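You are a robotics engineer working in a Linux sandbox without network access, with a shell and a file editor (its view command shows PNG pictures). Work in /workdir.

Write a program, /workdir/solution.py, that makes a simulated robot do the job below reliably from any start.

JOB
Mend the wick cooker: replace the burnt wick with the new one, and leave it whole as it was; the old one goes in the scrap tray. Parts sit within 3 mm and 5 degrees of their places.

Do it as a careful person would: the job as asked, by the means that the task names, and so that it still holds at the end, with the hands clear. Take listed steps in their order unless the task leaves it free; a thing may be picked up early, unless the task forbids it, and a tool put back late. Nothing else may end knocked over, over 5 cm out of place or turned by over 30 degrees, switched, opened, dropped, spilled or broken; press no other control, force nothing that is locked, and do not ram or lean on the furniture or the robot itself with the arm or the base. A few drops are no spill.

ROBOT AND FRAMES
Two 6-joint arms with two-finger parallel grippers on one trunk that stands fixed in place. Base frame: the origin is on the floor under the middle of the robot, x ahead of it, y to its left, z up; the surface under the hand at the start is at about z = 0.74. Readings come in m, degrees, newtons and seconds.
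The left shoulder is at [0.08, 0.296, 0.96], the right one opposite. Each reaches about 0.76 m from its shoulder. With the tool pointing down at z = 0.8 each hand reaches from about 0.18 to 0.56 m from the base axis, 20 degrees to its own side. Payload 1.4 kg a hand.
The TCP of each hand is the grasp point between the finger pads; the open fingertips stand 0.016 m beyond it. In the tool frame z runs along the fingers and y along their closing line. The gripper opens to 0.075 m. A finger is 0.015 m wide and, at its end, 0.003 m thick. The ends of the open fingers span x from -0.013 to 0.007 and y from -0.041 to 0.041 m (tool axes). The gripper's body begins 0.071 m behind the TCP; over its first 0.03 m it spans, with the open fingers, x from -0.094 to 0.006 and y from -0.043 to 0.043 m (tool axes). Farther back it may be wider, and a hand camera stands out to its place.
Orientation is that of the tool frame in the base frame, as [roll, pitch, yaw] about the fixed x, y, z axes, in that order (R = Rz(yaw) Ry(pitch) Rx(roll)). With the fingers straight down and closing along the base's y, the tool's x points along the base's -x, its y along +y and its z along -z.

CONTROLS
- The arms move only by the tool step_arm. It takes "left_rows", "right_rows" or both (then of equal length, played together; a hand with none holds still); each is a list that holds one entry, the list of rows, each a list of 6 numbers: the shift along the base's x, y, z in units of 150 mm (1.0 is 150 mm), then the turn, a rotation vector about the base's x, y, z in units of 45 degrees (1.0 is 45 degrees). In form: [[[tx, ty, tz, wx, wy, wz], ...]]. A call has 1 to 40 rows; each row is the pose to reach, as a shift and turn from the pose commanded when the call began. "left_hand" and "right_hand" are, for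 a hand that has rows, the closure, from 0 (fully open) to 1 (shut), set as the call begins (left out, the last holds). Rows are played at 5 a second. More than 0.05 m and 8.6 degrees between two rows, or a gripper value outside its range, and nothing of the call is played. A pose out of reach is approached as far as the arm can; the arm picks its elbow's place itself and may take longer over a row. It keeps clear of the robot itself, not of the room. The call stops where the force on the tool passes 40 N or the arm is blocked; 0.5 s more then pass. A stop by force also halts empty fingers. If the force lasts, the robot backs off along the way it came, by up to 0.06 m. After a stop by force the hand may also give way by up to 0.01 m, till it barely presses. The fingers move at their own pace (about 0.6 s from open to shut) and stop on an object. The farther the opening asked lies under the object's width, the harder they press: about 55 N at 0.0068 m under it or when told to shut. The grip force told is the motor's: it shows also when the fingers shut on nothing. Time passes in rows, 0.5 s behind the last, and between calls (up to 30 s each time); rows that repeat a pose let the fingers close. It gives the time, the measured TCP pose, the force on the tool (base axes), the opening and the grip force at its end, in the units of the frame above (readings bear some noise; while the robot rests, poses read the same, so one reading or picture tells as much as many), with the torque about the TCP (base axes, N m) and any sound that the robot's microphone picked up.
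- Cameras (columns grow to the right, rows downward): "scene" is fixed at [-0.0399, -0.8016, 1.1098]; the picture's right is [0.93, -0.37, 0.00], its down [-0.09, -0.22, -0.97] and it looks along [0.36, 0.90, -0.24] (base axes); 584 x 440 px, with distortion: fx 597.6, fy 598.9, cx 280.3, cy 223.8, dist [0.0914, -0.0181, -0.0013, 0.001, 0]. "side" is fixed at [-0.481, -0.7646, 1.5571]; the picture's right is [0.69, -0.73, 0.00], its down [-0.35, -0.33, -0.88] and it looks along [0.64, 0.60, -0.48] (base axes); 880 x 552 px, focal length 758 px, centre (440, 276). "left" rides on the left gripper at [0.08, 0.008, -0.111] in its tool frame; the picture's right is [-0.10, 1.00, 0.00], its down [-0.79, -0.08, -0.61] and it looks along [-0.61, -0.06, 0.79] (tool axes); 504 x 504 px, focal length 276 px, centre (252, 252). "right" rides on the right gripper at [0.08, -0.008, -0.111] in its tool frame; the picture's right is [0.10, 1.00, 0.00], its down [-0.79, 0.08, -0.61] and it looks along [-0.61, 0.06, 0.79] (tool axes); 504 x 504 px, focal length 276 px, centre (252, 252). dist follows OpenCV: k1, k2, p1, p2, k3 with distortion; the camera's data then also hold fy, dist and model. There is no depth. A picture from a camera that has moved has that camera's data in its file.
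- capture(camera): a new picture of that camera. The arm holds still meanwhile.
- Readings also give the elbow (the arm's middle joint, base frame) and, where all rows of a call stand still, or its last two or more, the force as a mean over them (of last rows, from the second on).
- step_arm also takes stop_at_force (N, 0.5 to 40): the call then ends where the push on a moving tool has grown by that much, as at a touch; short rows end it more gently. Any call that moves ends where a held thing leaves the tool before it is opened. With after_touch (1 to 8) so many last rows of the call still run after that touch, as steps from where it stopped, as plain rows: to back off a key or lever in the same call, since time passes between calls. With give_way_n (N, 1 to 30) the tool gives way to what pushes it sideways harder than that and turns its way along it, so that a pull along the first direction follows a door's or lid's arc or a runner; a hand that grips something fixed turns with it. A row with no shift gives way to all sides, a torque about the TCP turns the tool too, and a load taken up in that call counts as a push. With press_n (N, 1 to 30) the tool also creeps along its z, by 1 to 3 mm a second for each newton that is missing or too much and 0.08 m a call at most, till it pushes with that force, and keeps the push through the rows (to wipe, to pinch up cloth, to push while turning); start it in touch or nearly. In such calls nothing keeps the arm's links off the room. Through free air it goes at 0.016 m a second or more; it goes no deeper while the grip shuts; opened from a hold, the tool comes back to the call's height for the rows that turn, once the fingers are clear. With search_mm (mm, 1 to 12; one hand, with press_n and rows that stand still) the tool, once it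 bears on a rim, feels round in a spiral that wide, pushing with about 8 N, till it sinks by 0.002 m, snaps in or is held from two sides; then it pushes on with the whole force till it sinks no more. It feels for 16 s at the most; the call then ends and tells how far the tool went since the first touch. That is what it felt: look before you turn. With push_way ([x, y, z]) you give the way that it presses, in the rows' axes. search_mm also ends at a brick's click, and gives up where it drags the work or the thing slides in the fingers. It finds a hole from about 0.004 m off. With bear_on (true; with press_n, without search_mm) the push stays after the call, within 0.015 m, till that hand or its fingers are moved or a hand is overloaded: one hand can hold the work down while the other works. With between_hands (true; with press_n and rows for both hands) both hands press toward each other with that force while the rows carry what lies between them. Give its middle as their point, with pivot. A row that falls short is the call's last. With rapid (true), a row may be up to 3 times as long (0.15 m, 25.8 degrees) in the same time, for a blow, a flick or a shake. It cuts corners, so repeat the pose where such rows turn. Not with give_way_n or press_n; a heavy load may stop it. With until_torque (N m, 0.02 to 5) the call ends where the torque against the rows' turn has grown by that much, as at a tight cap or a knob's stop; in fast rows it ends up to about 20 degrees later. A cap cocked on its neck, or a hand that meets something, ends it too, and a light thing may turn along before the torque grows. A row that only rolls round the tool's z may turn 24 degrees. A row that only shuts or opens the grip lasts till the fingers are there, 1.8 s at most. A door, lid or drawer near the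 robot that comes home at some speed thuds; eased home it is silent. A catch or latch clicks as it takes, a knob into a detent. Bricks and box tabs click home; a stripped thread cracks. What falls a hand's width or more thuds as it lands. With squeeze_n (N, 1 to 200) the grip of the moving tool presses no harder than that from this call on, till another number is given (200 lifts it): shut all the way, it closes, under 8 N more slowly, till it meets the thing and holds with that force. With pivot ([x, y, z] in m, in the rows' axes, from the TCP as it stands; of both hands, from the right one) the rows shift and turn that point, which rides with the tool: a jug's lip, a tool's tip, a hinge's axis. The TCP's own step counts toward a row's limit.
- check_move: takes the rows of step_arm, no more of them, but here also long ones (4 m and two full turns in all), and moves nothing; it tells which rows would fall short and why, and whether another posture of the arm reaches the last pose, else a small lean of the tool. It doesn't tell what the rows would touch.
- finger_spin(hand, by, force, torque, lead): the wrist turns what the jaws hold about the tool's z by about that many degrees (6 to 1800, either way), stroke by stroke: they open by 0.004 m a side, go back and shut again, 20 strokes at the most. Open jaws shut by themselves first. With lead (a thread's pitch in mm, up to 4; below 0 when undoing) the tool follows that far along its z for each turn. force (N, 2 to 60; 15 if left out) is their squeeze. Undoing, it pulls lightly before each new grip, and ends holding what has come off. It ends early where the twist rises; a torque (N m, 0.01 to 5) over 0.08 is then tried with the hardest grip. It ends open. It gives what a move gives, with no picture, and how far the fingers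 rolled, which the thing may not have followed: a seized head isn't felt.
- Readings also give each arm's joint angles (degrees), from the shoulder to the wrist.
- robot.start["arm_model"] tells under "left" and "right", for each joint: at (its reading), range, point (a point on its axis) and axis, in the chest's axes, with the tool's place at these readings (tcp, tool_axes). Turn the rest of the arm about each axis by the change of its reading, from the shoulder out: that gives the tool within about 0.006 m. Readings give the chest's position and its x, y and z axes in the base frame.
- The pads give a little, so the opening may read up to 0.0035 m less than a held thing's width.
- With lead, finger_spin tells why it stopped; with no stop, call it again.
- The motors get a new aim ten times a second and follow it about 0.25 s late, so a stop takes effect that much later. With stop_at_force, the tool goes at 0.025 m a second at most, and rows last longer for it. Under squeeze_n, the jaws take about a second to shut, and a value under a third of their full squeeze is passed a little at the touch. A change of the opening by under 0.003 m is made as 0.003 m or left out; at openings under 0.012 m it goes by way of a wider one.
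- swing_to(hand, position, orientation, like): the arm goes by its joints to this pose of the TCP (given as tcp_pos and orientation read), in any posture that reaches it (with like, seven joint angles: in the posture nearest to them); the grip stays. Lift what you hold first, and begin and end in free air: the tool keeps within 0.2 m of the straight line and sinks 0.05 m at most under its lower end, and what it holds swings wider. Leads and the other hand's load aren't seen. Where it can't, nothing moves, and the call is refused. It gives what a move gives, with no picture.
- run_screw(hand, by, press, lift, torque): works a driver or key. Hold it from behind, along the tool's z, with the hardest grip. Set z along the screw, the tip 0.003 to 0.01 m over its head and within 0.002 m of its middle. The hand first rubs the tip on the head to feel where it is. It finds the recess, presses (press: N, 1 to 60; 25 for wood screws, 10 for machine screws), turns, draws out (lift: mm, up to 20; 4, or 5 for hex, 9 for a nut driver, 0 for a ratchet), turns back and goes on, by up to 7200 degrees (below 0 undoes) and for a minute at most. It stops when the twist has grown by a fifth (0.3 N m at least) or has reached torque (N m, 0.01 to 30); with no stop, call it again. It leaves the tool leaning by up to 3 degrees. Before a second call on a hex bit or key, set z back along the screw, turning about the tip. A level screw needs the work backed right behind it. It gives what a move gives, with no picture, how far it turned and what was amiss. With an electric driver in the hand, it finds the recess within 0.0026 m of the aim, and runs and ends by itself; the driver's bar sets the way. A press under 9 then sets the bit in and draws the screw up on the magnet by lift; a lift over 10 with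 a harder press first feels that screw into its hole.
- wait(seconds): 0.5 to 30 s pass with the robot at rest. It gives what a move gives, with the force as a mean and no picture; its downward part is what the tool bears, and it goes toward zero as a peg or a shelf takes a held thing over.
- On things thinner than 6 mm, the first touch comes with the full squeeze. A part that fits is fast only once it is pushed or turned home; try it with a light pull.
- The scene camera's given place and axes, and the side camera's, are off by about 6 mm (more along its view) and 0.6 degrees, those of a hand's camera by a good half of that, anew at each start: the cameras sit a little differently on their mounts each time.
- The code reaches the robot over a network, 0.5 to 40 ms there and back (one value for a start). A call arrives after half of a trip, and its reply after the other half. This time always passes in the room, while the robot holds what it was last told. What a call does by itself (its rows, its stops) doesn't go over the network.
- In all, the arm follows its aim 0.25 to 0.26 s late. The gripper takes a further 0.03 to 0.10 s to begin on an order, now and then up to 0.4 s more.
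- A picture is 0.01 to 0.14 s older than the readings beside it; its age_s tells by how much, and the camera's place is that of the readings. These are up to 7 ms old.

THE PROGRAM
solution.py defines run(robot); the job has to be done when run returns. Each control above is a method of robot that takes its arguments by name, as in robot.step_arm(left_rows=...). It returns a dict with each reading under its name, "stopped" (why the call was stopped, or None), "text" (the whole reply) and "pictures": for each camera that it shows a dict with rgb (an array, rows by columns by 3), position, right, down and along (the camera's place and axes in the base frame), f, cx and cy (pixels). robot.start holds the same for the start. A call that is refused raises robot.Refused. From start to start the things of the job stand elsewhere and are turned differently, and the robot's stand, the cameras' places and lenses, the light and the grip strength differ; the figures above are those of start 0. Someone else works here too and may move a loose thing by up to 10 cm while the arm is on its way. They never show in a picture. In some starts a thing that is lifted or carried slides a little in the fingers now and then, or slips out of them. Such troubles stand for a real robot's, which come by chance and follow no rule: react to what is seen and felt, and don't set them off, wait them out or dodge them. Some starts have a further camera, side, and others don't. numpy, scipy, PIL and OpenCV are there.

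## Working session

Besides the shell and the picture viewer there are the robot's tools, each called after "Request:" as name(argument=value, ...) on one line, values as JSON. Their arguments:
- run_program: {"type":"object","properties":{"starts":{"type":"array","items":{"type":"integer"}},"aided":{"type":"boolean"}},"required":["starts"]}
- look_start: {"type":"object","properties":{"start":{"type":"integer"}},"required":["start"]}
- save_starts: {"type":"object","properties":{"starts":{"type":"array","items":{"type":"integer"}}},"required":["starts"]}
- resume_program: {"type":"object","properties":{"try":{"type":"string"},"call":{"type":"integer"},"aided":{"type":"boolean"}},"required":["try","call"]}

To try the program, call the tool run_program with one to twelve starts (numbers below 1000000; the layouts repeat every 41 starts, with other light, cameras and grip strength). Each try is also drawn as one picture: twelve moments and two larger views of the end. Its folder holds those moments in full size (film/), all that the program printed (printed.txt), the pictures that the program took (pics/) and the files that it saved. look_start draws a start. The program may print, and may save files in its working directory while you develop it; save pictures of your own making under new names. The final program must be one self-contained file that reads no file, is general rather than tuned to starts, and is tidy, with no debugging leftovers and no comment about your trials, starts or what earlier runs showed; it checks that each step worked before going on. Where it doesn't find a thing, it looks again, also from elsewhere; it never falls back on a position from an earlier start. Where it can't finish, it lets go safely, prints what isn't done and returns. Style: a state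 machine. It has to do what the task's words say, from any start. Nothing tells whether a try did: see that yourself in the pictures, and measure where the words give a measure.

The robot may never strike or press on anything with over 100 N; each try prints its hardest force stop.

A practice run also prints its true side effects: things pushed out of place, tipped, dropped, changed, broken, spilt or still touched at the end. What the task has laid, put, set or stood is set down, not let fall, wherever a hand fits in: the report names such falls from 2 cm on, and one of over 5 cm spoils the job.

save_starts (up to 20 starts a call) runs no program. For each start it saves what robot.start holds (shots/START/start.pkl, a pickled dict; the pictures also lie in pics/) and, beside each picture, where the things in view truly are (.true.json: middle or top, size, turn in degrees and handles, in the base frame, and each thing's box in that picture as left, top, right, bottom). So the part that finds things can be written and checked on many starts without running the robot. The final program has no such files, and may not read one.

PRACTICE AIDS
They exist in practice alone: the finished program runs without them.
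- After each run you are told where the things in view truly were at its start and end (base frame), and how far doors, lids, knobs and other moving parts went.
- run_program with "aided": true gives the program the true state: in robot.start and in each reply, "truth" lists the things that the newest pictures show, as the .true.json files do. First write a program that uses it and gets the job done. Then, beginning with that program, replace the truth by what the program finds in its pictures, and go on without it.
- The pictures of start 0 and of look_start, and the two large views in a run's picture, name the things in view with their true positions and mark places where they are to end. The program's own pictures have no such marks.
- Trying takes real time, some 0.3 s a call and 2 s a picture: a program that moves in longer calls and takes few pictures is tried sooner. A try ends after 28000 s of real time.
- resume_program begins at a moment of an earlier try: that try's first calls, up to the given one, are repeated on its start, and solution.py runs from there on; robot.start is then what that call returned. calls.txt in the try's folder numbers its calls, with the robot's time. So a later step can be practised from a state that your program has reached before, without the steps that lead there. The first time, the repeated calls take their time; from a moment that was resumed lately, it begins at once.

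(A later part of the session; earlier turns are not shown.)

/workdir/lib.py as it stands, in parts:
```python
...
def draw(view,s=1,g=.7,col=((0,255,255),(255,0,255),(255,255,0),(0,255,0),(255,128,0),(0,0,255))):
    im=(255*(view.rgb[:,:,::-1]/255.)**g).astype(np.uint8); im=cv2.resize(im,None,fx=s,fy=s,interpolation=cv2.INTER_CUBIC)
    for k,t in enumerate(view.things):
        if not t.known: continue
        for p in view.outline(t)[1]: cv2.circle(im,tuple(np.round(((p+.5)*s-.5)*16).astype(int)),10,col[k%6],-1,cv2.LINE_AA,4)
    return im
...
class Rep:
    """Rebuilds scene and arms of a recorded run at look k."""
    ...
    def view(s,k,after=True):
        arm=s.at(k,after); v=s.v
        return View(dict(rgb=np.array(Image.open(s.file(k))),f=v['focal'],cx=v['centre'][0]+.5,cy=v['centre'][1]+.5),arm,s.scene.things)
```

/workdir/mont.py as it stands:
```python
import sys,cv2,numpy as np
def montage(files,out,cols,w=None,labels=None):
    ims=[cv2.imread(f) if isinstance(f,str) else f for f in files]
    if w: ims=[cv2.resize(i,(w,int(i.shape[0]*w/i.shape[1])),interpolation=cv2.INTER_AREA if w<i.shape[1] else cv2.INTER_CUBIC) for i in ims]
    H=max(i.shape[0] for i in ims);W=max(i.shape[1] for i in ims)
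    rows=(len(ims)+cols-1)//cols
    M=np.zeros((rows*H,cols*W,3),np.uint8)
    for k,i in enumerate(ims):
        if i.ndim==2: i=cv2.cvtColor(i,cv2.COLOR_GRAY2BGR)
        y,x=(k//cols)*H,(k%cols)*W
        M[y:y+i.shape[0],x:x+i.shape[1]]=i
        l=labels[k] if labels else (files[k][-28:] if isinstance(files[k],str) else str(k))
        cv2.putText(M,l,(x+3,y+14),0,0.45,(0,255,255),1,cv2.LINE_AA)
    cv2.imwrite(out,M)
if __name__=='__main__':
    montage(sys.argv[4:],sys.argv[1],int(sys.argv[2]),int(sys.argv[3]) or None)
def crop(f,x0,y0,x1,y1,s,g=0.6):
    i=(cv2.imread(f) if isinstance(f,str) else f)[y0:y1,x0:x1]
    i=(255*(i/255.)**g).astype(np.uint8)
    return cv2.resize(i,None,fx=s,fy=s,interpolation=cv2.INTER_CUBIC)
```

Request:
run_program(starts=[44,62,54,43])

```text
start 44: the program ran to its end; ended at 801 s after 423 calls; force stops 0; side effects: none; picture: runs/010_start44/film.png
truly, at the start (base frame, m): wick cooker middle [0.461, 0.144, 0.816], turned -123.0 degrees; new wick middle [0.555, -0.217, 0.765], turned -53.0 degrees; burner chimney middle [0.468, 0.14, 0.844], turned -123.0 degrees; pan support middle [0.468, 0.14, 0.897], turned -123.0 degrees; burnt wick middle [0.468, 0.14, 0.82], turned -123.0 degrees; stove scrap top [0.4, -0.18, 0.744], turned -90.0 degrees; scrap tray middle [0.4, -0.18, 0.754], turned -90.0 degrees
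truly, at the end (base frame, m): wick cooker middle [0.461, 0.144, 0.816], turned -123.0 degrees; new wick middle [0.468, 0.14, 0.82], turned 35.0 degrees; burner chimney middle [0.358, 0.279, 0.789], turned -105.0 degrees; pan support middle [0.463, 0.397, 0.757], turned -76.0 degrees; burnt wick middle [0.398, -0.18, 0.769], turned -177.0 degrees; stove scrap top [0.4, -0.18, 0.744], turned -90.0 degrees; scrap tray middle [0.4, -0.18, 0.754], turned -90.0 degrees
fit_new_wick: the new wick doesn't show in the hand
fit_new_wick: the new wick doesn't show in the hand
fit_new_wick: the new wick can't be found
fit_new_wick: the new wick can't be found
fit_new_wick: the new wick can't be found
fit_new_wick: there is no way to move the new wick
fit_new_wick: there is no way to move the new wick
fit_new_wick: there is no way to move the new wick
Not done
calls 423 looks 107 robot s 800.7 real s 863 cpu 71

start 62: the program ran to its end; ended at 1725 s after 330 calls; force stops 0; side effects: none; picture: runs/010_start62/film.png
truly, at the start (base frame, m): wick cooker middle [0.448, 0.078, 0.816], turned -145.0 degrees; new wick middle [0.49, -0.205, 0.765], turned -135.0 degrees; burner chimney middle [0.452, 0.072, 0.844], turned -145.0 degrees; pan support middle [0.452, 0.071, 0.897], turned -145.0 degrees; burnt wick middle [0.452, 0.072, 0.82], turned -145.0 degrees; stove scrap top [0.35, -0.23, 0.744], turned -90.0 degrees; scrap tray middle [0.35, -0.23, 0.754], turned -90.0 degrees
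truly, at the end (base frame, m): wick cooker middle [0.448, 0.078, 0.816], turned -145.0 degrees; new wick middle [0.49, -0.205, 0.765], turned -135.0 degrees; burner chimney middle [0.459, 0.069, 0.853], turned -141.0 degrees; pan support middle [0.417, 0.324, 0.757], turned -86.0 degrees; burnt wick middle [0.451, 0.073, 0.82], turned -146.0 degrees; stove scrap top [0.35, -0.23, 0.744], turned -90.0 degrees; scrap tray middle [0.35, -0.23, 0.754], turned -90.0 degrees
lift_chimney: the left arm was stopped: stopped in row 7 (left hand): the held thing left the tool; the commanded pose is now the measured one
lift_chimney: the chimney can't be found
lift_chimney: the chimney can't be found
lift_chimney: the chimney can't be found
lift_chimney: the chimney can't be found
lift_chimney: the chimney can't be found
lift_chimney: the chimney can't be found
lift_chimney: the chimney can't be found
Not done
calls 330 looks 118 robot s 1725.4 real s 2318 cpu 978

start 54: the program ran to its end; ended at 618 s after 267 calls; force stops 0; side effects: none; picture: runs/010_start54/film.png
truly, at the start (base frame, m): wick cooker middle [0.448, 0.225, 0.816], turned -92.0 degrees; new wick middle [0.643, 0.173, 0.765], turned -159.0 degrees; burner chimney middle [0.455, 0.225, 0.844], turned -92.0 degrees; pan support middle [0.456, 0.225, 0.897], turned -92.0 degrees; burnt wick middle [0.455, 0.225, 0.82], turned -92.0 degrees; stove scrap top [0.4, -0.03, 0.744], turned -90.0 degrees; scrap tray middle [0.4, -0.03, 0.754], turned -90.0 degrees
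truly, at the end (base frame, m): wick cooker middle [0.448, 0.225, 0.816], turned -92.0 degrees; new wick middle [0.643, 0.173, 0.765], turned -159.0 degrees; burner chimney middle [0.582, 0.392, 0.789], turned -70.0 degrees; pan support middle [0.417, 0.467, 0.757], turned -63.0 degrees; burnt wick middle [0.455, 0.225, 0.82], turned -89.0 degrees; stove scrap top [0.4, -0.03, 0.744], turned -90.0 degrees; scrap tray middle [0.4, -0.03, 0.754], turned -90.0 degrees
scrap_burnt_wick: the burnt wick doesn't show in the hand
scrap_burnt_wick: the burnt wick can't be found
scrap_burnt_wick: the burnt wick can't be found
scrap_burnt_wick: the burnt wick can't be found
scrap_burnt_wick: there is no way to move the burnt wick
scrap_burnt_wick: there is no way to move the burnt wick
scrap_burnt_wick: there is no way to move the burnt wick
scrap_burnt_wick: there is no way to move the burnt wick
Not done
calls 267 looks 79 robot s 618.1 real s 600 cpu 63

start 43: the program ran to its end; ended at 1548 s after 231 calls; force stops 0; side effects: none; picture: runs/010_start43/film.png
truly, at the start (base frame, m): wick cooker middle [0.51, 0.355, 0.816], turned -156.0 degrees; new wick middle [0.526, 0.109, 0.765], turned -12.0 degrees; burner chimney middle [0.513, 0.348, 0.844], turned -156.0 degrees; pan support middle [0.513, 0.347, 0.897], turned -156.0 degrees; burnt wick middle [0.513, 0.348, 0.82], turned -156.0 degrees; stove scrap top [0.4, -0.03, 0.744], turned -90.0 degrees; scrap tray middle [0.4, -0.03, 0.754], turned -90.0 degrees
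truly, at the end (base frame, m): wick cooker middle [0.51, 0.355, 0.816], turned -156.0 degrees; new wick middle [0.526, 0.109, 0.765], turned -12.0 degrees; burner chimney middle [0.513, 0.348, 0.844], turned -156.0 degrees; pan support middle [0.514, 0.347, 0.897], turned -156.0 degrees; burnt wick middle [0.513, 0.348, 0.82], turned -156.0 degrees; stove scrap top [0.4, -0.03, 0.744], turned -90.0 degrees; scrap tray middle [0.4, -0.03, 0.754], turned -90.0 degrees
lift_support: the left arm was stopped: stopped in row 8 (left hand): the held thing left the tool; the commanded pose is now the measured one
lift_support: the pan support can't be found
lift_support: the pan support can't be found
lift_support: the pan support can't be found
lift_support: the pan support can't be found
lift_support: the pan support can't be found
lift_support: the pan support can't be found
lift_support: the pan support can't be found
Not done
calls 231 looks 97 robot s 1548.5 real s 2268 cpu 1089
```

```bash
cd /workdir; for s in 44 62 54 43; do echo "######## $s"; n=$(grep -n -m1 '!!' runs/010_start$s/log.txt | cut -d: -f1); sed -n "$((n-26)),$((n+10))p" runs/010_start$s/log.txt | cut -c1-230 | sed 's/ off \[.*//'; done
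```

```text
######## 44
[190 296s]    fit new wick q0.72 d[-0.3 0.2 0.1 -0.1 0.0 0.0] z-0.1 tilt0.1
[191 298s]   follow l 4  err [-4.9 5.8 -8.4] jerr [-1.1 10.6 -1.9 13.2 -0.2 -0.3] run [0.0 -1.2 -0.8 2.0 0.0 0.0]
[192 300s]   follow l 6  err [-5.9 6.9 -11.7] jerr [-1.4 14.7 -1.9 14.3 -0.1 -0.1] run [0.1 -2.2 -0.8 0.7 0.0 0.0]
[193 303s]   follow l 5  err [4.3 -2.0 3.4] jerr [-1.7 0.5 -7.8 -0.3 0.0 -0.1] run [0.1 -2.0 -0.3 -0.4 0.0 0.0]
[194 303s] LOOK 47 left [419.0 -31.0 817.4]
[194 303s]    fit new wick q0.79 d[-0.1 -0.0 0.1 0.0 -0.0 0.0] z33.4 tilt0.8
[194 303s] == seat left new wick 
[195 305s]   follow l 4  err [2.2 0.1 1.7] jerr [-1.8 7.1 -16.4 12.4 -0.2 -1.0] run [0.0 -4.0 -9.3 13.4 0.0 0.0]
[196 308s]   follow l 12  err [-3.5 4.7 -0.6] jerr [-2.2 -0.3 0.3 11.3 3.5 -4.3] run [-20.4 -11.7 15.1 -2.2 11.0 31.7]
[197 308s] LOOK 48 left [468.3 145.5 905.4]
[197 308s]    fit cooker q0.81 d[-0.4 -0.9 -0.0 0.0 -0.0 -0.5] at[476.1 139.9] -123.4 | new wick q0.81 d[0.1 0.1 -0.1 -0.1 0.1 0.0] REL[-2.1 -5.3 122.7] tilt1.0 turn-155.7
[198 310s]   follow l 1  err [1.5 1.4 1.4] jerr [-2.2 -0.1 -2.8 1.2 0.7 0.6] run [0.3 0.0 0.3 -1.3 -0.2 -0.1]
[199 312s]   follow l 3  err [0.3 2.3 2.7] jerr [-2.6 -5.6 3.1 -1.0 1.2 0.8] run [0.2 0.6 2.6 -3.0 -0.1 -0.1]
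[200 312s] LOOK 49 left [471.9 142.3 894.6]
[200 312s]    fit cooker q0.80 d[-0.1 -0.4 -0.0 0.0 0.0 0.0] at[476.0 139.4] -123.4 | new wick q0.76 d[-0.0 0.0 -0.0 -2.1 -0.0 -5.7] REL[-2.8 -0.4 111.1] tilt0.5 turn-149.7
[201 315s]   follow l 4  err [1.6 1.0 4.4] jerr [-0.9 -6.7 1.3 -2.3 3.0 1.5] run [0.1 0.6 0.9 -1.6 -2.2 -6.0]
[211 325s]   settle 9.0->5.7 in 11
[212 325s] LOOK 50 left [471.5 139.8 892.5]
[212 325s]    fit cooker q0.81 d[0.6 0.9 -0.0 -0.0 -0.0 0.2] at[476.6 140.3] -123.2 | new wick q0.77 d[-0.0 -0.0 0.0 0.1 -0.0 -0.0] REL[1.3 0.4 108.5] tilt0.6 turn-156.3
[222 334s]   settle 5.6->1.7 in 10
[223 334s] LOOK 51 left [473.0 140.6 888.1]
[223 334s]    fit cooker q0.80 d[-0.0 0.0 0.0 0.0 -0.0 -0.1] at[476.6 140.3] -123.3 | new wick q0.73 d[0.0 0.1 -0.0 -0.0 0.0 0.0] REL[-0.3 1.1 104.1] tilt0.1 turn-156.1
[233 344s]   settle 1.5->1.8 in 10
[234 344s] LOOK 52 left [470.7 141.2 886.0]
[234 344s]    nofit [(0.0, np.float64(0.66)), (0.0, np.float64(0.66)), (0.0, np.float64(0.66)), (0.0, np.float64(0.66)), (0.0, np.float64(0.66)), (0.0, np.float64(0.66)), (0.0, np.float64(0.66)), (0.0, np.float64(0.66))]
[234 344s]    nofit [(0.0, np.float64(0.0)), (0.0, np.float64(0.0)), (0.0, np.float64(0.0)), (0.0, np.float64(0.0)), (0.0, np.float64(0.0)), (0.0, np.float64(0.0)), (0.0, np.float64(0.0)), (0.0, np.float64(0.0))]
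[234 344s] !!TROUBLE the new wick doesn't show in the hand
[234 344s] == recover
[235 347s]   grip l 0 -> 0.0548
[236 347s] LOOK 53 left [470.9 141.2 886.2]
[236 347s]    fit new wick q0.76 d[-0.1 -0.1 0.1 0.1 -0.0 -0.0] z102.1 tilt0.2
[237 350s]   follow l 7 contact err [-1.6 0.9 -0.1] jerr [-0.4 4.8 -8.5 12.8 -0.4 -0.8] run [-0.0 -1.5 -6.9 8.4 -0.0 -0.0]
[237 350s]  plan new wick left cost 0.7 lean 20 swing 20 to cooker [476.6 140.3 794.9]
[237 350s] == seat left new wick 
[238 352s]   follow l 2  err [1.1 0.7 4.3] jerr [-1.5 -3.4 -4.1 3.4 -1.5 -4.0] run [0.3 0.4 4.1 -5.0 2.2 6.3]
[239 352s] LOOK 54 left [473.0 141.0 910.3]
[239 352s]    fit cooker q0.81 d[-0.7 -0.8 -0.0 -0.0 -0.0 -0.2] at[475.9 139.6] -123.5 | new wick q0.77 d[0.0 0.1 -0.0 -0.1 -0.0 0.0] REL[-2.3 0.8 126.5] tilt0.3 turn-149.9
######## 62
[48 84s]   follow l 3 contact err [0.2 0.2 7.3] jerr [1.2 -16.4 0.9 10.9 3.8 3.1] run [-0.1 1.9 -0.1 -1.4 -0.4 -0.4]
[49 86s]   grip l 0.04 -> 0.0397
[50 88s]   follow l 7  err [13.8 0.2 9.0] jerr [1.6 -7.1 -5.9 -20.2 1.0 1.1] run [-0.0 -9.6 -4.3 13.8 -0.0 -0.0]
[51 88s] LOOK 15 left [401.7 323.9 838.9]
[51 88s]    fit pan support q0.78 d[-6.4 -2.1 -0.0 0.0 -0.0 0.1] at[411.6 323.9] -85.5
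[51 88s]  plan chimney left cost 1.7 lean 20 swing 0 to table [560.0 235.0 740.0]
[51 88s] == pick left chimney 
[52 91s]   follow l 4  err [5.8 0.3 6.2] jerr [0.4 -2.5 -6.8 -6.3 0.6 0.5] run [-0.0 -9.7 -16.8 26.5 -0.0 -0.0]
[53 92s]   follow l 1  err [-2.8 -0.9 -0.9] jerr [1.3 0.5 -0.7 7.8 0.6 0.7] run [-0.0 0.2 0.7 0.6 -0.1 -0.1]
[54 95s]   follow l 10  err [-3.7 -1.5 -0.7] jerr [2.8 -1.9 4.0 1.8 -2.7 2.6] run [34.1 30.6 -40.9 17.7 -0.2 -0.4]
[55 96s]   grip l 0.04 -> 0.0397
[56 96s] LOOK 16 left [442.6 72.2 949.5]
[56 96s]    fit cooker q0.81 d[-0.4 1.2 -0.0 -0.0 -0.0 0.2] at[448.3 73.3] -144.0 | chimney q0.83 d[0.2 -0.1 0.2 -0.2 -0.2 0.0] loc[0.2 -0.1 55.2] tilt0.2 turn0.0
[57 99s]   follow l 4  err [3.2 -0.7 4.1] jerr [-1.2 2.5 -12.5 5.9 0.6 2.0] run [-0.5 0.6 5.2 -6.2 -0.1 -0.2]
[60 102s]   settle 5.2->1.1 in 3
[61 102s] LOOK 17 left [445.4 75.7 922.3]
[61 102s]    fit cooker q0.81 d[-0.4 -0.6 0.0 0.0 0.0 0.1] at[447.9 72.7] -144.0 | chimney q0.82 d[0.1 0.0 0.1 0.0 -0.0 -0.1] loc[0.3 -0.0 55.3] tilt0.2 turn-0.1
[62 104s]   follow l 4  err [-1.1 2.0 -1.6] jerr [-1.4 3.0 -2.2 6.4 0.6 1.3] run [0.1 0.5 5.6 -6.7 -0.1 -0.1]
[70 112s]   settle 2.7->0.7 in 8
[71 112s] LOOK 18 left [445.6 74.8 895.2]
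[71 112s]    fit cooker q0.83 d[0.4 0.2 0.0 0.0 0.0 -0.0] at[448.3 72.9] -144.0 | chimney q0.77 d[-0.1 0.2 0.0 0.1 0.1 0.1] loc[0.1 0.1 55.3] tilt0.1 turn0.0
[72 115s]   grip l 0 -> 0.0149
[73 115s] LOOK 19 left [446.0 74.7 895.1]
[73 115s]    fit chimney q0.78 d[0.0 0.1 -0.0 0.0 0.0 -0.0] z55.5 tilt0.2
[74 117s]   follow l 4  err [-0.2 0.1 -4.4] jerr [-0.3 5.0 1.8 -2.6 -0.7 -0.1] run [0.0 -0.5 -2.0 2.5 0.0 0.0]
[75 119s]   follow l 5  err [-4.4 2.3 -8.3] jerr [0.1 8.1 3.9 5.8 -0.4 -0.3] run [0.0 -0.9 -2.4 2.8 0.1 0.0]
[76 121s] !!TEXT stopped in row 7 (left hand): the held thing left the tool; the commanded pose is now the measured one []
[76 121s] !!TROUBLE the left arm was stopped: stopped in row 7 (left hand): the held thing left the tool; the commanded pose is now the measured one
[76 121s] == recover
[77 123s]   grip l 0 -> 0.0
[77 123s] !!TROUBLE the chimney isn't between the fingers
[78 124s]   grip l 0.04 -> 0.04
[79 127s]   follow l 7 contact err [-2.1 1.4 -0.5] jerr [-0.2 -1.2 2.6 3.5 -0.0 -0.1] run [-0.0 0.1 -9.3 9.2 -0.0 0.0]
[79 127s] == search chimney
[80 129s]   follow l 3  err [-1.1 2.3 -2.1] jerr [-3.1 2.2 1.8 3.4 -2.8 -2.3] run [1.1 -8.3 8.8 6.0 0.5 0.9]
[81 129s] LOOK 20 left [379.6 106.9 976.2]
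[81 129s]    nofit []
######## 54
[75 131s] LOOK 22 left [578.6 399.7 894.9]
[75 131s]    fit chimney q0.69 d[-2.3 -1.4 0.0 0.0 -0.0 1.2] at[577.9 399.1] -70.1
[75 131s]  plan burnt wick left cost 0.6 lean 20 swing 0 to scrap tray [398.4 -25.7 744.2]
[75 131s] == pick left burnt wick 
[76 133s]   follow l 3  err [1.8 -0.1 -3.9] jerr [0.6 6.9 -3.6 -1.7 0.5 -0.2] run [-0.0 -5.1 -3.8 8.9 -0.0 -0.0]
[77 136s]   follow l 11  err [1.8 -1.1 -0.0] jerr [-0.0 5.4 -7.2 2.6 -1.9 4.0] run [19.9 -29.2 44.8 -13.3 -6.6 -19.3]
[78 138s]   follow l 2  err [-3.9 1.8 0.3] jerr [-1.4 -4.4 4.5 5.3 0.2 -2.2] run [0.0 1.6 10.5 -12.1 0.2 -0.4]
[79 140s]   grip l 0.075 -> 0.0748
[80 140s] LOOK 23 left [446.6 234.3 895.7]
[80 140s]    fit cooker q0.82 d[-0.3 -0.5 -0.0 -0.0 0.0 -0.1] at[452.7 230.4] -92.0 | burnt wick q0.77 d[-0.0 -0.5 -0.4 0.2 0.2 -0.1] loc[-0.0 -0.5 54.6] tilt0.2 turn-0.1
[81 142s]   follow l 4  err [0.4 0.8 2.1] jerr [-1.6 -5.5 3.6 -3.5 -1.4 -2.4] run [0.3 2.1 3.9 -6.6 -0.2 0.3]
[81 142s]   settle 2.3->2.3 in 0
[82 142s] LOOK 24 left [449.9 232.7 870.1]
[82 142s]    fit cooker q0.83 d[0.0 -0.8 0.0 0.0 0.0 -0.1] at[452.7 229.5] -92.1 | burnt wick q0.71 d[-0.1 -0.0 -0.0 0.0 0.0 -0.0] loc[-0.1 -0.5 54.6] tilt0.3 turn-0.1
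[83 144s]   follow l 4  err [0.3 1.4 1.1] jerr [-1.7 -5.6 6.5 -6.8 0.3 -1.8] run [0.3 3.1 2.9 -5.4 0.2 0.3]
[86 147s]   settle 1.8->1.1 in 3
[87 147s] LOOK 25 left [449.7 231.4 841.1]
[87 147s]    fit cooker q0.81 d[-0.5 0.3 -0.1 -0.0 -0.0 0.1] at[452.2 229.8] -92.0 | burnt wick q0.63 d[0.0 -0.3 0.1 -0.3 -0.1 0.0] loc[-0.1 -0.8 54.7] tilt0.2 turn-0.1
[88 150s]   grip l 0 -> 0.0548
[89 150s] LOOK 26 left [449.1 231.8 841.2]
[89 150s]    fit burnt wick q0.60 d[-0.2 0.6 0.1 0.0 -0.1 -0.0] z54.5 tilt0.0
[90 152s]   follow l 4  err [-0.0 0.2 -2.4] jerr [-0.5 3.5 0.4 -2.1 -0.7 -0.4] run [0.0 -1.2 -1.3 2.5 0.0 0.0]
[91 154s]   follow l 4  err [-0.9 -0.2 -1.8] jerr [0.7 3.2 -0.9 2.1 0.4 -0.0] run [0.0 -1.4 -1.5 2.7 0.1 0.0]
[92 158s]   follow l 12  err [-1.7 0.8 -2.6] jerr [-0.6 4.1 -0.8 4.4 0.3 -0.3] run [-0.1 -3.2 -6.2 9.0 -0.0 0.0]
[93 158s] LOOK 27 left [447.4 232.6 906.0]
[93 158s]    nofit [(0.3, np.float64(0.3)), (0.33, np.float64(0.33)), (0.3, np.float64(0.3)), (0.29, np.float64(0.29)), (0.29, np.float64(0.29)), (0.32, np.float64(0.32)), (0.0, np.float64(0.0)), (0.34, np.float64(0.34))]
[93 158s] !!TROUBLE the burnt wick doesn't show in the hand
[93 158s] == recover
[94 160s]   grip l 0 -> 0.0539
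[95 160s] LOOK 28 left [447.4 232.6 906.0]
[95 160s]    nofit [(0.35, np.float64(0.35)), (0.32, np.float64(0.32)), (0.28, np.float64(0.28)), (0.25, np.float64(0.25)), (0.34, np.float64(0.34)), (0.0, np.float64(0.0)), (0.0, np.float64(0.0)), (0.32, np.float64(0.32))]
[95 160s] !!TROUBLE the burnt wick doesn't show in the hand
[96 162s]   grip l 0.075 -> 0.0748
[97 164s]   follow l 7 contact err [-1.5 0.3 -1.2] jerr [-0.1 -2.2 5.5 -2.3 0.2 0.4] run [0.0 -1.4 -7.3 8.7 0.0 0.0]
[97 164s] == search burnt wick
[98 167s]   follow l 5  err [0.7 1.0 1.6] jerr [-0.5 -1.4 -1.8 0.4 0.9 -7.0] run [2.1 -4.8 -2.8 15.7 7.0 21.0]
[99 167s] LOOK 29 left [388.6 235.7 983.5]
######## 43
[16 32s]   follow l 7  err [0.6 3.0 2.7] jerr [1.4 -2.6 -3.4 -4.0 7.4 -2.5] run [-29.7 2.3 -0.4 -0.6 -0.0 1.1]
[17 37s]   follow r 20  err [-0.9 -0.8 -0.8] jerr [-4.4 -6.4 8.0 -5.3 -10.0 -12.0] run [84.9 -0.1 0.5 -1.0 -0.2 -0.3]
[18 37s] LOOK 7 right [258.2 -133.8 1029.2]
[18 37s]    fit scrap tray q0.81 d[0.5 0.4 0.0 -0.0 0.0 1.2] at[402.8 -22.8] 93.0
[19 40s]   follow r 8  err [-0.0 -0.1 -1.8] jerr [0.5 3.2 1.0 0.2 -0.2 -4.9] run [-34.0 0.8 -1.0 2.2 2.0 -0.5]
[20 40s] LOOK 8 right [318.9 -277.5 1028.2]
[20 40s]    fit scrap tray q0.67 d[-0.5 -2.4 0.0 0.0 -0.0 -1.2] at[402.4 -25.3] 91.8 | new wick q0.74 d[-2.8 -0.0 -0.0 -0.0 0.0 0.0] at[524.2 119.3] -1.5
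[20 40s]  plan pan support left cost 2.0 lean 20 swing 0 to table [395.0 580.0 740.0]
[20 40s] == pick left pan support 
[21 44s]   follow r 12  err [-4.9 2.5 -1.4] jerr [1.7 -7.8 10.5 1.6 6.5 -7.9] run [-50.3 -0.5 0.0 0.7 -0.0 -0.7]
[22 47s]   follow l 10  err [-0.4 -1.3 0.3] jerr [0.5 -3.8 5.8 -3.7 -2.6 1.1] run [37.7 41.4 -38.6 -9.4 -4.8 -11.0]
[23 49s]   grip l 0.04 -> 0.04
[24 49s] LOOK 9 left [528.0 354.7 967.9]
[24 49s]    fit cooker q0.68 d[0.3 -0.9 0.0 0.0 0.0 -0.2] at[509.9 356.6] -155.0 | pan support q0.72 d[-0.1 0.0 -0.4 0.2 0.0 0.0] loc[-0.1 0.0 139.6] tilt0.2 turn0.0
[25 51s]   follow l 4  err [-1.8 0.3 -4.7] jerr [-0.2 2.9 4.8 -0.6 1.2 -1.0] run [0.1 -0.8 7.1 -6.4 0.1 -0.1]
[26 52s]   settle 5.1->2.1 in 1
[27 52s] LOOK 10 left [528.6 355.8 938.2]
[27 52s]    fit cooker q0.67 d[0.4 -0.0 0.0 -0.0 0.0 -0.0] at[510.2 356.6] -155.0 | pan support q0.71 d[0.1 -0.1 0.3 0.0 0.1 -0.1] loc[-0.0 -0.1 139.9] tilt0.2 turn-0.0
[28 55s]   follow l 4  err [-0.5 1.0 -0.8] jerr [-0.7 1.8 -1.5 2.2 1.5 -0.7] run [0.1 -0.2 6.2 -6.2 -0.1 0.1]
[28 55s]   settle 1.4->1.4 in 0
[29 55s] LOOK 11 left [528.6 356.2 911.6]
[29 55s]    fit cooker q0.69 d[-0.2 0.1 0.0 0.0 -0.0 0.0] at[510.0 356.7] -154.9 | pan support q0.65 d[0.0 0.1 -0.2 -0.1 -0.0 -0.0] loc[-0.0 -0.0 139.6] tilt0.1 turn-0.1
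[30 58s]   grip l 0 -> 0.0064
[31 58s] LOOK 12 left [528.4 355.8 911.5]
[31 58s]    fit pan support q0.70 d[0.1 0.7 -0.1 0.0 0.0 0.1] z139.8 tilt0.1
[32 60s]   follow l 4  err [-0.6 -0.2 -7.2] jerr [0.0 0.9 14.6 -13.9 -0.2 0.9] run [0.0 -0.1 -2.5 2.6 0.0 0.0]
[33 62s] !!TEXT stopped in row 8 (left hand): the held thing left the tool; the commanded pose is now the measured one []
[33 62s] !!TROUBLE the left arm was stopped: stopped in row 8 (left hand): the held thing left the tool; the commanded pose is now the measured one
[33 62s] == recover
[34 64s]   grip l 0 -> 0.0
[34 64s] !!TROUBLE the pan support isn't between the fingers
[35 65s]   grip l 0.04 -> 0.04
[36 68s]   follow l 7 contact err [0.2 0.4 4.1] jerr [-0.3 -6.3 2.2 -2.7 0.4 0.1] run [0.0 1.7 -12.0 10.3 0.0 0.0]
[36 68s] == search pan support
[37 70s]   follow l 4  err [-3.2 2.0 -3.2] jerr [-3.5 2.5 3.8 3.9 -2.5 -8.5] run [1.1 -10.1 15.9 4.2 4.4 12.4]
[38 70s] LOOK 13 left [449.2 343.4 976.9]
[38 70s]    nofit []
```

```bash
cd /workdir; python3 - <<'EOF'
from lib import *
def raw(v,g=.7): return (255*(v.rgb[:,:,::-1]/255.)**g).astype(np.uint8)
ims=[]
R=Rep('010_start44'); ims+=[draw(R.view(52)),raw(R.view(52)),raw(R.view(53))]
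R=Rep('010_start54'); ims+=[draw(R.view(26)),draw(R.view(27)),raw(R.view(27))]
R=Rep('010_start62'); ims+=[raw(R.view(20))]
R=Rep('010_start43'); ims+=[raw(R.view(13))]
cv2.imwrite('v/b.png',np.vstack([np.hstack(ims[:4]),np.hstack(ims[4:])]))
EOF
for s in 44 62 54 43; do grep -c . runs/010_start$s/log.txt; cat runs/010_start$s/printed.txt | tail -1; done; sed -n '/^\[237 /,$p' runs/010_start44/log.txt | grep -E "!!|fit|==" | head -24 | cut -c1-230
```

```text
512
calls 423 looks 107 robot s 800.7 real s 863 cpu 71
463
calls 330 looks 118 robot s 1725.4 real s 2318 cpu 978
388
calls 267 looks 79 robot s 618.1 real s 600 cpu 63
358
calls 231 looks 97 robot s 1548.5 real s 2268 cpu 1089
[237 350s] == seat left new wick 
[239 352s]    fit cooker q0.81 d[-0.7 -0.8 -0.0 -0.0 -0.0 -0.2] at[475.9 139.6] -123.5 | new wick q0.77 d[0.0 0.1 -0.0 -0.1 -0.0 0.0] REL[-2.3 0.8 126.5] tilt0.3 turn-149.9 off [0.1 0.1 -0.4 -1.2 0.5 -0.4]
[242 355s]    fit cooker q0.80 d[-0.0 -0.6 0.0 -0.0 0.0 -0.0] at[475.9 138.9] -123.5 | new wick q0.76 d[0.0 0.0 -0.0 -0.0 0.0 -0.0] REL[-1.8 2.1 113.7] tilt1.0 turn-149.7 off [0.1 0.1 -0.4 -1.2 0.5 -0.4]
[254 366s]    fit cooker q0.80 d[0.4 0.7 -0.0 0.0 0.0 0.2] at[476.2 139.6] -123.3 | new wick q0.71 d[0.0 -0.0 -0.0 0.0 0.0 -0.0] REL[1.0 0.6 106.3] tilt0.3 turn-150.0 off [0.1 0.1 -0.4 -1.2 0.5 -0.4]
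[262 373s]    nofit [(0.0, np.float64(0.66)), (0.0, np.float64(0.66)), (0.0, np.float64(0.66)), (0.0, np.float64(0.66)), (0.0, np.float64(0.66)), (0.0, np.float64(0.66)), (0.0, np.float64(0.66)), (0.0, np.float64(0.66))]
[262 373s]    nofit [(0.0, np.float64(0.0)), (0.0, np.float64(0.0)), (0.0, np.float64(0.0)), (0.0, np.float64(0.0)), (0.0, np.float64(0.0)), (0.0, np.float64(0.0)), (0.0, np.float64(0.0)), (0.0, np.float64(0.0))]
[262 373s] !!TROUBLE the new wick doesn't show in the hand
[262 373s] == recover
[264 376s]    nofit [(0.0, np.float64(0.0)), (0.0, np.float64(0.0)), (0.0, np.float64(0.0)), (0.0, np.float64(0.0)), (0.0, np.float64(0.0)), (0.0, np.float64(0.0)), (0.0, np.float64(0.0)), (0.0, np.float64(0.0))]
[264 376s] !!TROUBLE the new wick doesn't show in the hand
[266 381s] == search new wick
[268 383s]    nofit []
[271 394s]    nofit []
[274 405s]    nofit []
[281 422s]    nofit []
[287 436s]    nofit []
[291 449s]    nofit []
[295 460s]    nofit []
[297 463s]    nofit []
[299 467s]    nofit []
[301 470s]    nofit []
[304 480s]    nofit []
[306 484s]    nofit []
[308 487s]    nofit []
```

View /workdir/v/b.png

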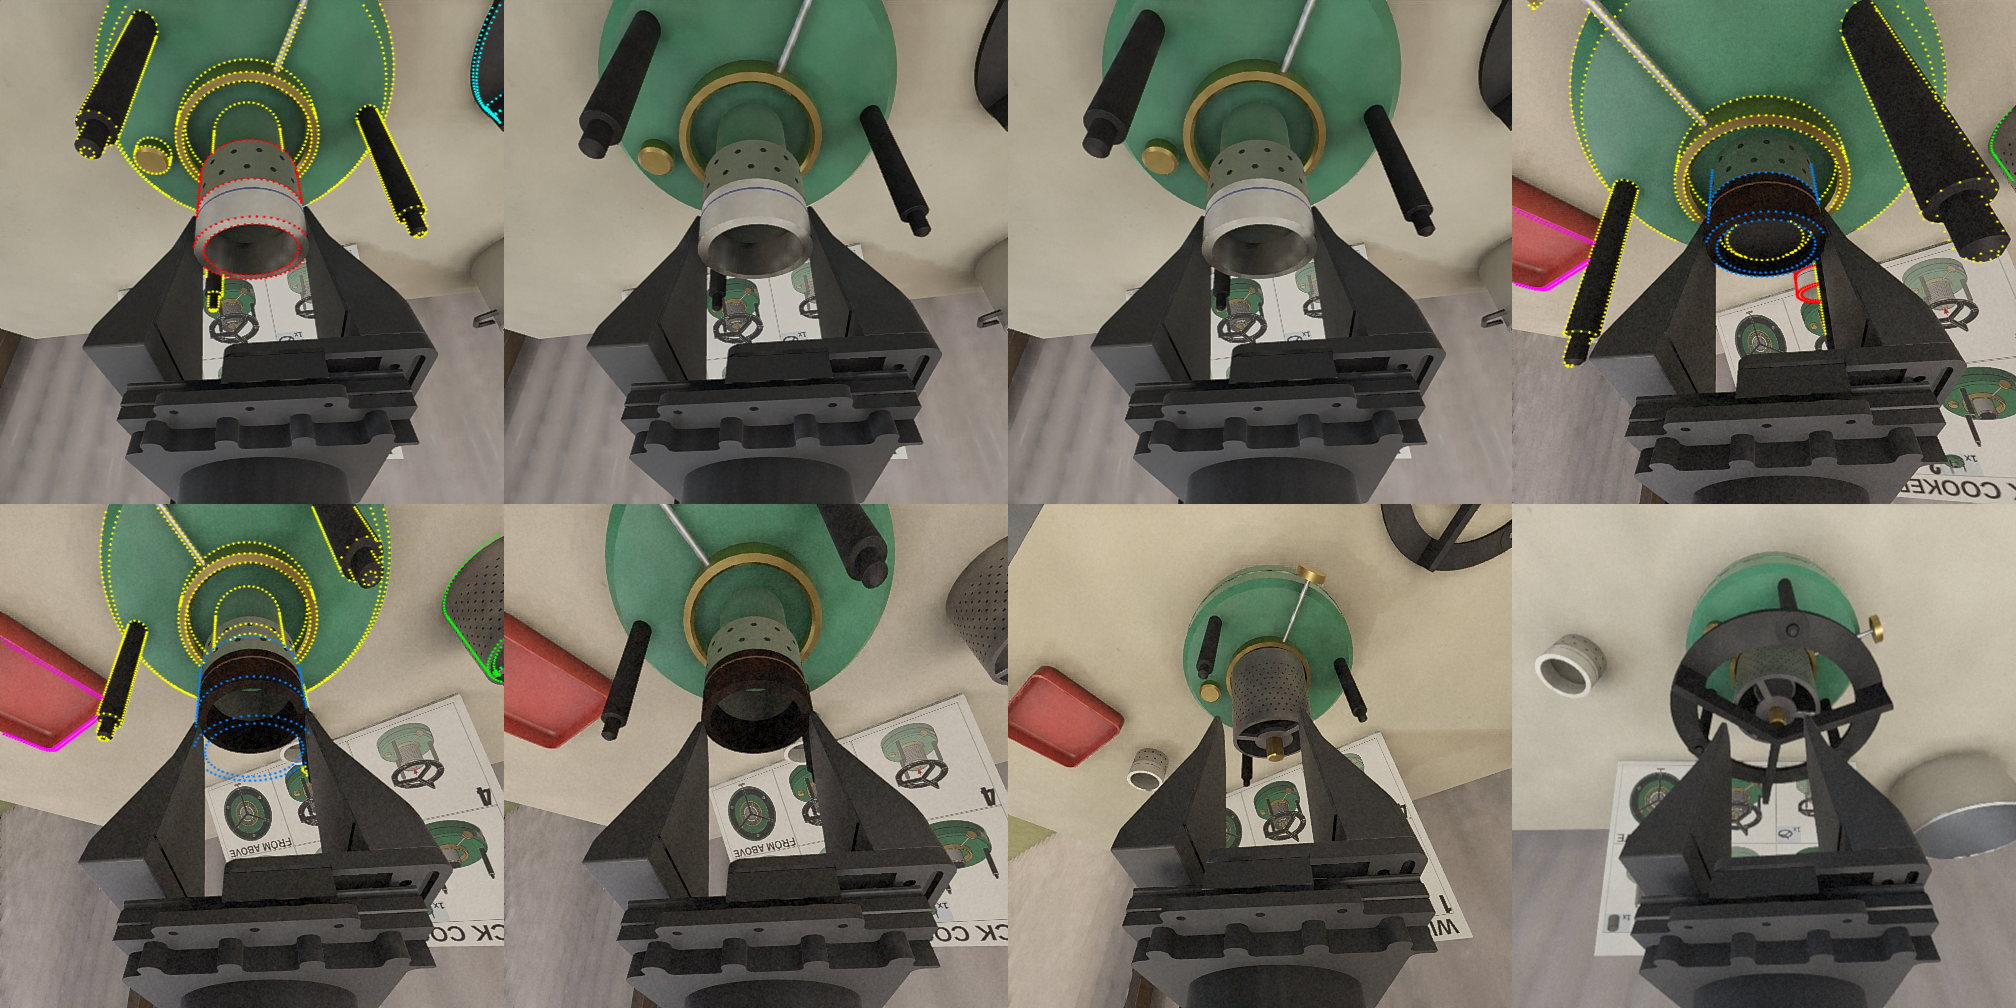

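```bash
cd /workdir; python3 - <<'EOF'
from lib import *
for run,rng in (('010_start43',range(30,35)),('010_start62',range(72,78)),('010_start54',range(88,95))):
    R=Rep(run); print(run)
    for n,k,r,l in R.rec['calls']:
        if n in rng: print(n,r['time_s'],len(k['left_rows'][0]),r['left_tcp_pos'],r['left_wrist_force'],r['left_moment'],r['left_opening'],r['left_grasp_force'],r['stopped'])
print([r['text'] for n,k,r,l in Rep('010_start43').rec['calls'] if n==33][0])
print(np.degrees(R.hands.arms[0].chain.limits))
EOF
```

```text
010_start43
30 57.5 8 [0.5329, 0.3479, 0.9119] [0.3, -0.6, -0.2] [0.1, -0.09, 0.13] 0.0064 58.9 None
32 59.5 7 [0.5323, 0.3477, 0.9167] [-0.8, -0.2, -3.3] [0.05, -0.08, 0.03] 0.0064 59.2 None
33 62.0 8 [0.533, 0.347, 0.9398] [0.7, -0.6, 0.5] [0.02, -0.03, 0.0] 0.0 45.1 stopped in row 8 (left hand): the held thing left the tool; the commanded pose is now the measured one
34 63.5 5 [0.533, 0.347, 0.9398] [-0.2, -0.3, -0.3] [0.03, -0.02, 0.03] 0.0 44.9 None
010_start62
72 114.7 8 [0.4508, 0.0694, 0.8974] [-0.9, -0.4, 0.8] [0.07, -0.01, -0.04] 0.0149 51.2 None
74 116.8 7 [0.4506, 0.0695, 0.9049] [0.2, -0.6, -1.0] [-0.02, 0.01, 0.0] 0.0149 50.8 None
75 118.9 8 [0.4465, 0.0717, 0.9128] [-0.6, 0.0, -0.2] [0.0, -0.01, -0.03] 0.0149 51.2 None
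76 121.1 18 [0.4442, 0.073, 0.9272] [0.2, 0.4, -0.3] [-0.01, 0.01, 0.01] 0.0 39.1 stopped in row 7 (left hand): the held thing left the tool; the commanded pose is now the measured one
77 122.6 5 [0.4442, 0.073, 0.9272] [0.4, -0.6, 0.7] [-0.01, 0.01, -0.03] 0.0 39.3 None
010_start54
88 149.6 8 [0.4533, 0.2245, 0.8424] [-0.5, 1.0, -0.4] [-0.03, -0.01, 0.01] 0.0548 29.1 None
90 151.9 7 [0.4533, 0.2247, 0.852] [1.5, -0.1, -0.5] [-0.01, -0.03, -0.01] 0.0548 29.3 None
91 154.3 7 [0.4524, 0.2243, 0.8645] [0.5, 0.1, -0.4] [0.02, -0.02, 0.0] 0.0539 29.2 None
92 157.9 15 [0.4517, 0.2253, 0.907] [1.7, 0.6, -0.9] [-0.01, 0.03, -0.01] 0.0539 28.6 None
94 159.8 5 [0.4517, 0.2253, 0.907] [1.6, 0.5, -1.2] [0.0, 0.04, 0.03] 0.0539 28.7 None
time_s: 62.0
left_tcp_pos: [0.533, 0.347, 0.9398]
left_orientation: [-178.9, 20.6, 176.5]
left_wrist_force: [0.7, -0.6, 0.5]
left_moment: [0.02, -0.03, 0.0]
left_opening: 0.0
left_grasp_force: 45.1
left_joint angles: [-6.4, 37.7, 0.0, 63.5, 58.7, 85.4, -9.4]
left_elbow: [0.2401, 0.32, 1.1689]
right_tcp_pos: [0.2297, -0.4784, 1.0303]
right_orientation: [-177.7, 9.4, 139.1]
right_wrist_force: [0.2, 0.5, 0.0]
right_moment: [-0.01, 0.03, 0.02]
right_opening: 0.0097
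right_grasp_force: 0.1
right_joint angles: [-44.7, -3.7, 0.0, 95.8, 78.4, 91.7, -3.7]
right_elbow: [0.0622, -0.302, 1.2229]
left joints allow a turn about the tool's z of: [110.0, -130.0]
chest position: [-0.0001, -0.0001, 0.9599]
chest axes: [[1.0, 0.0, 0.0], [0.0, 1.0, 0.0], [0.0, 0.0, 1.0]]
stopped in row 8 (left hand): the held thing left the tool; the commanded pose is now the measured one
[[-148.  173.]
 [ -88.  118.]
 [   2.  175.]
 [ -88.   88.]
 [   2.  178.]
 [-118.  118.]]
```

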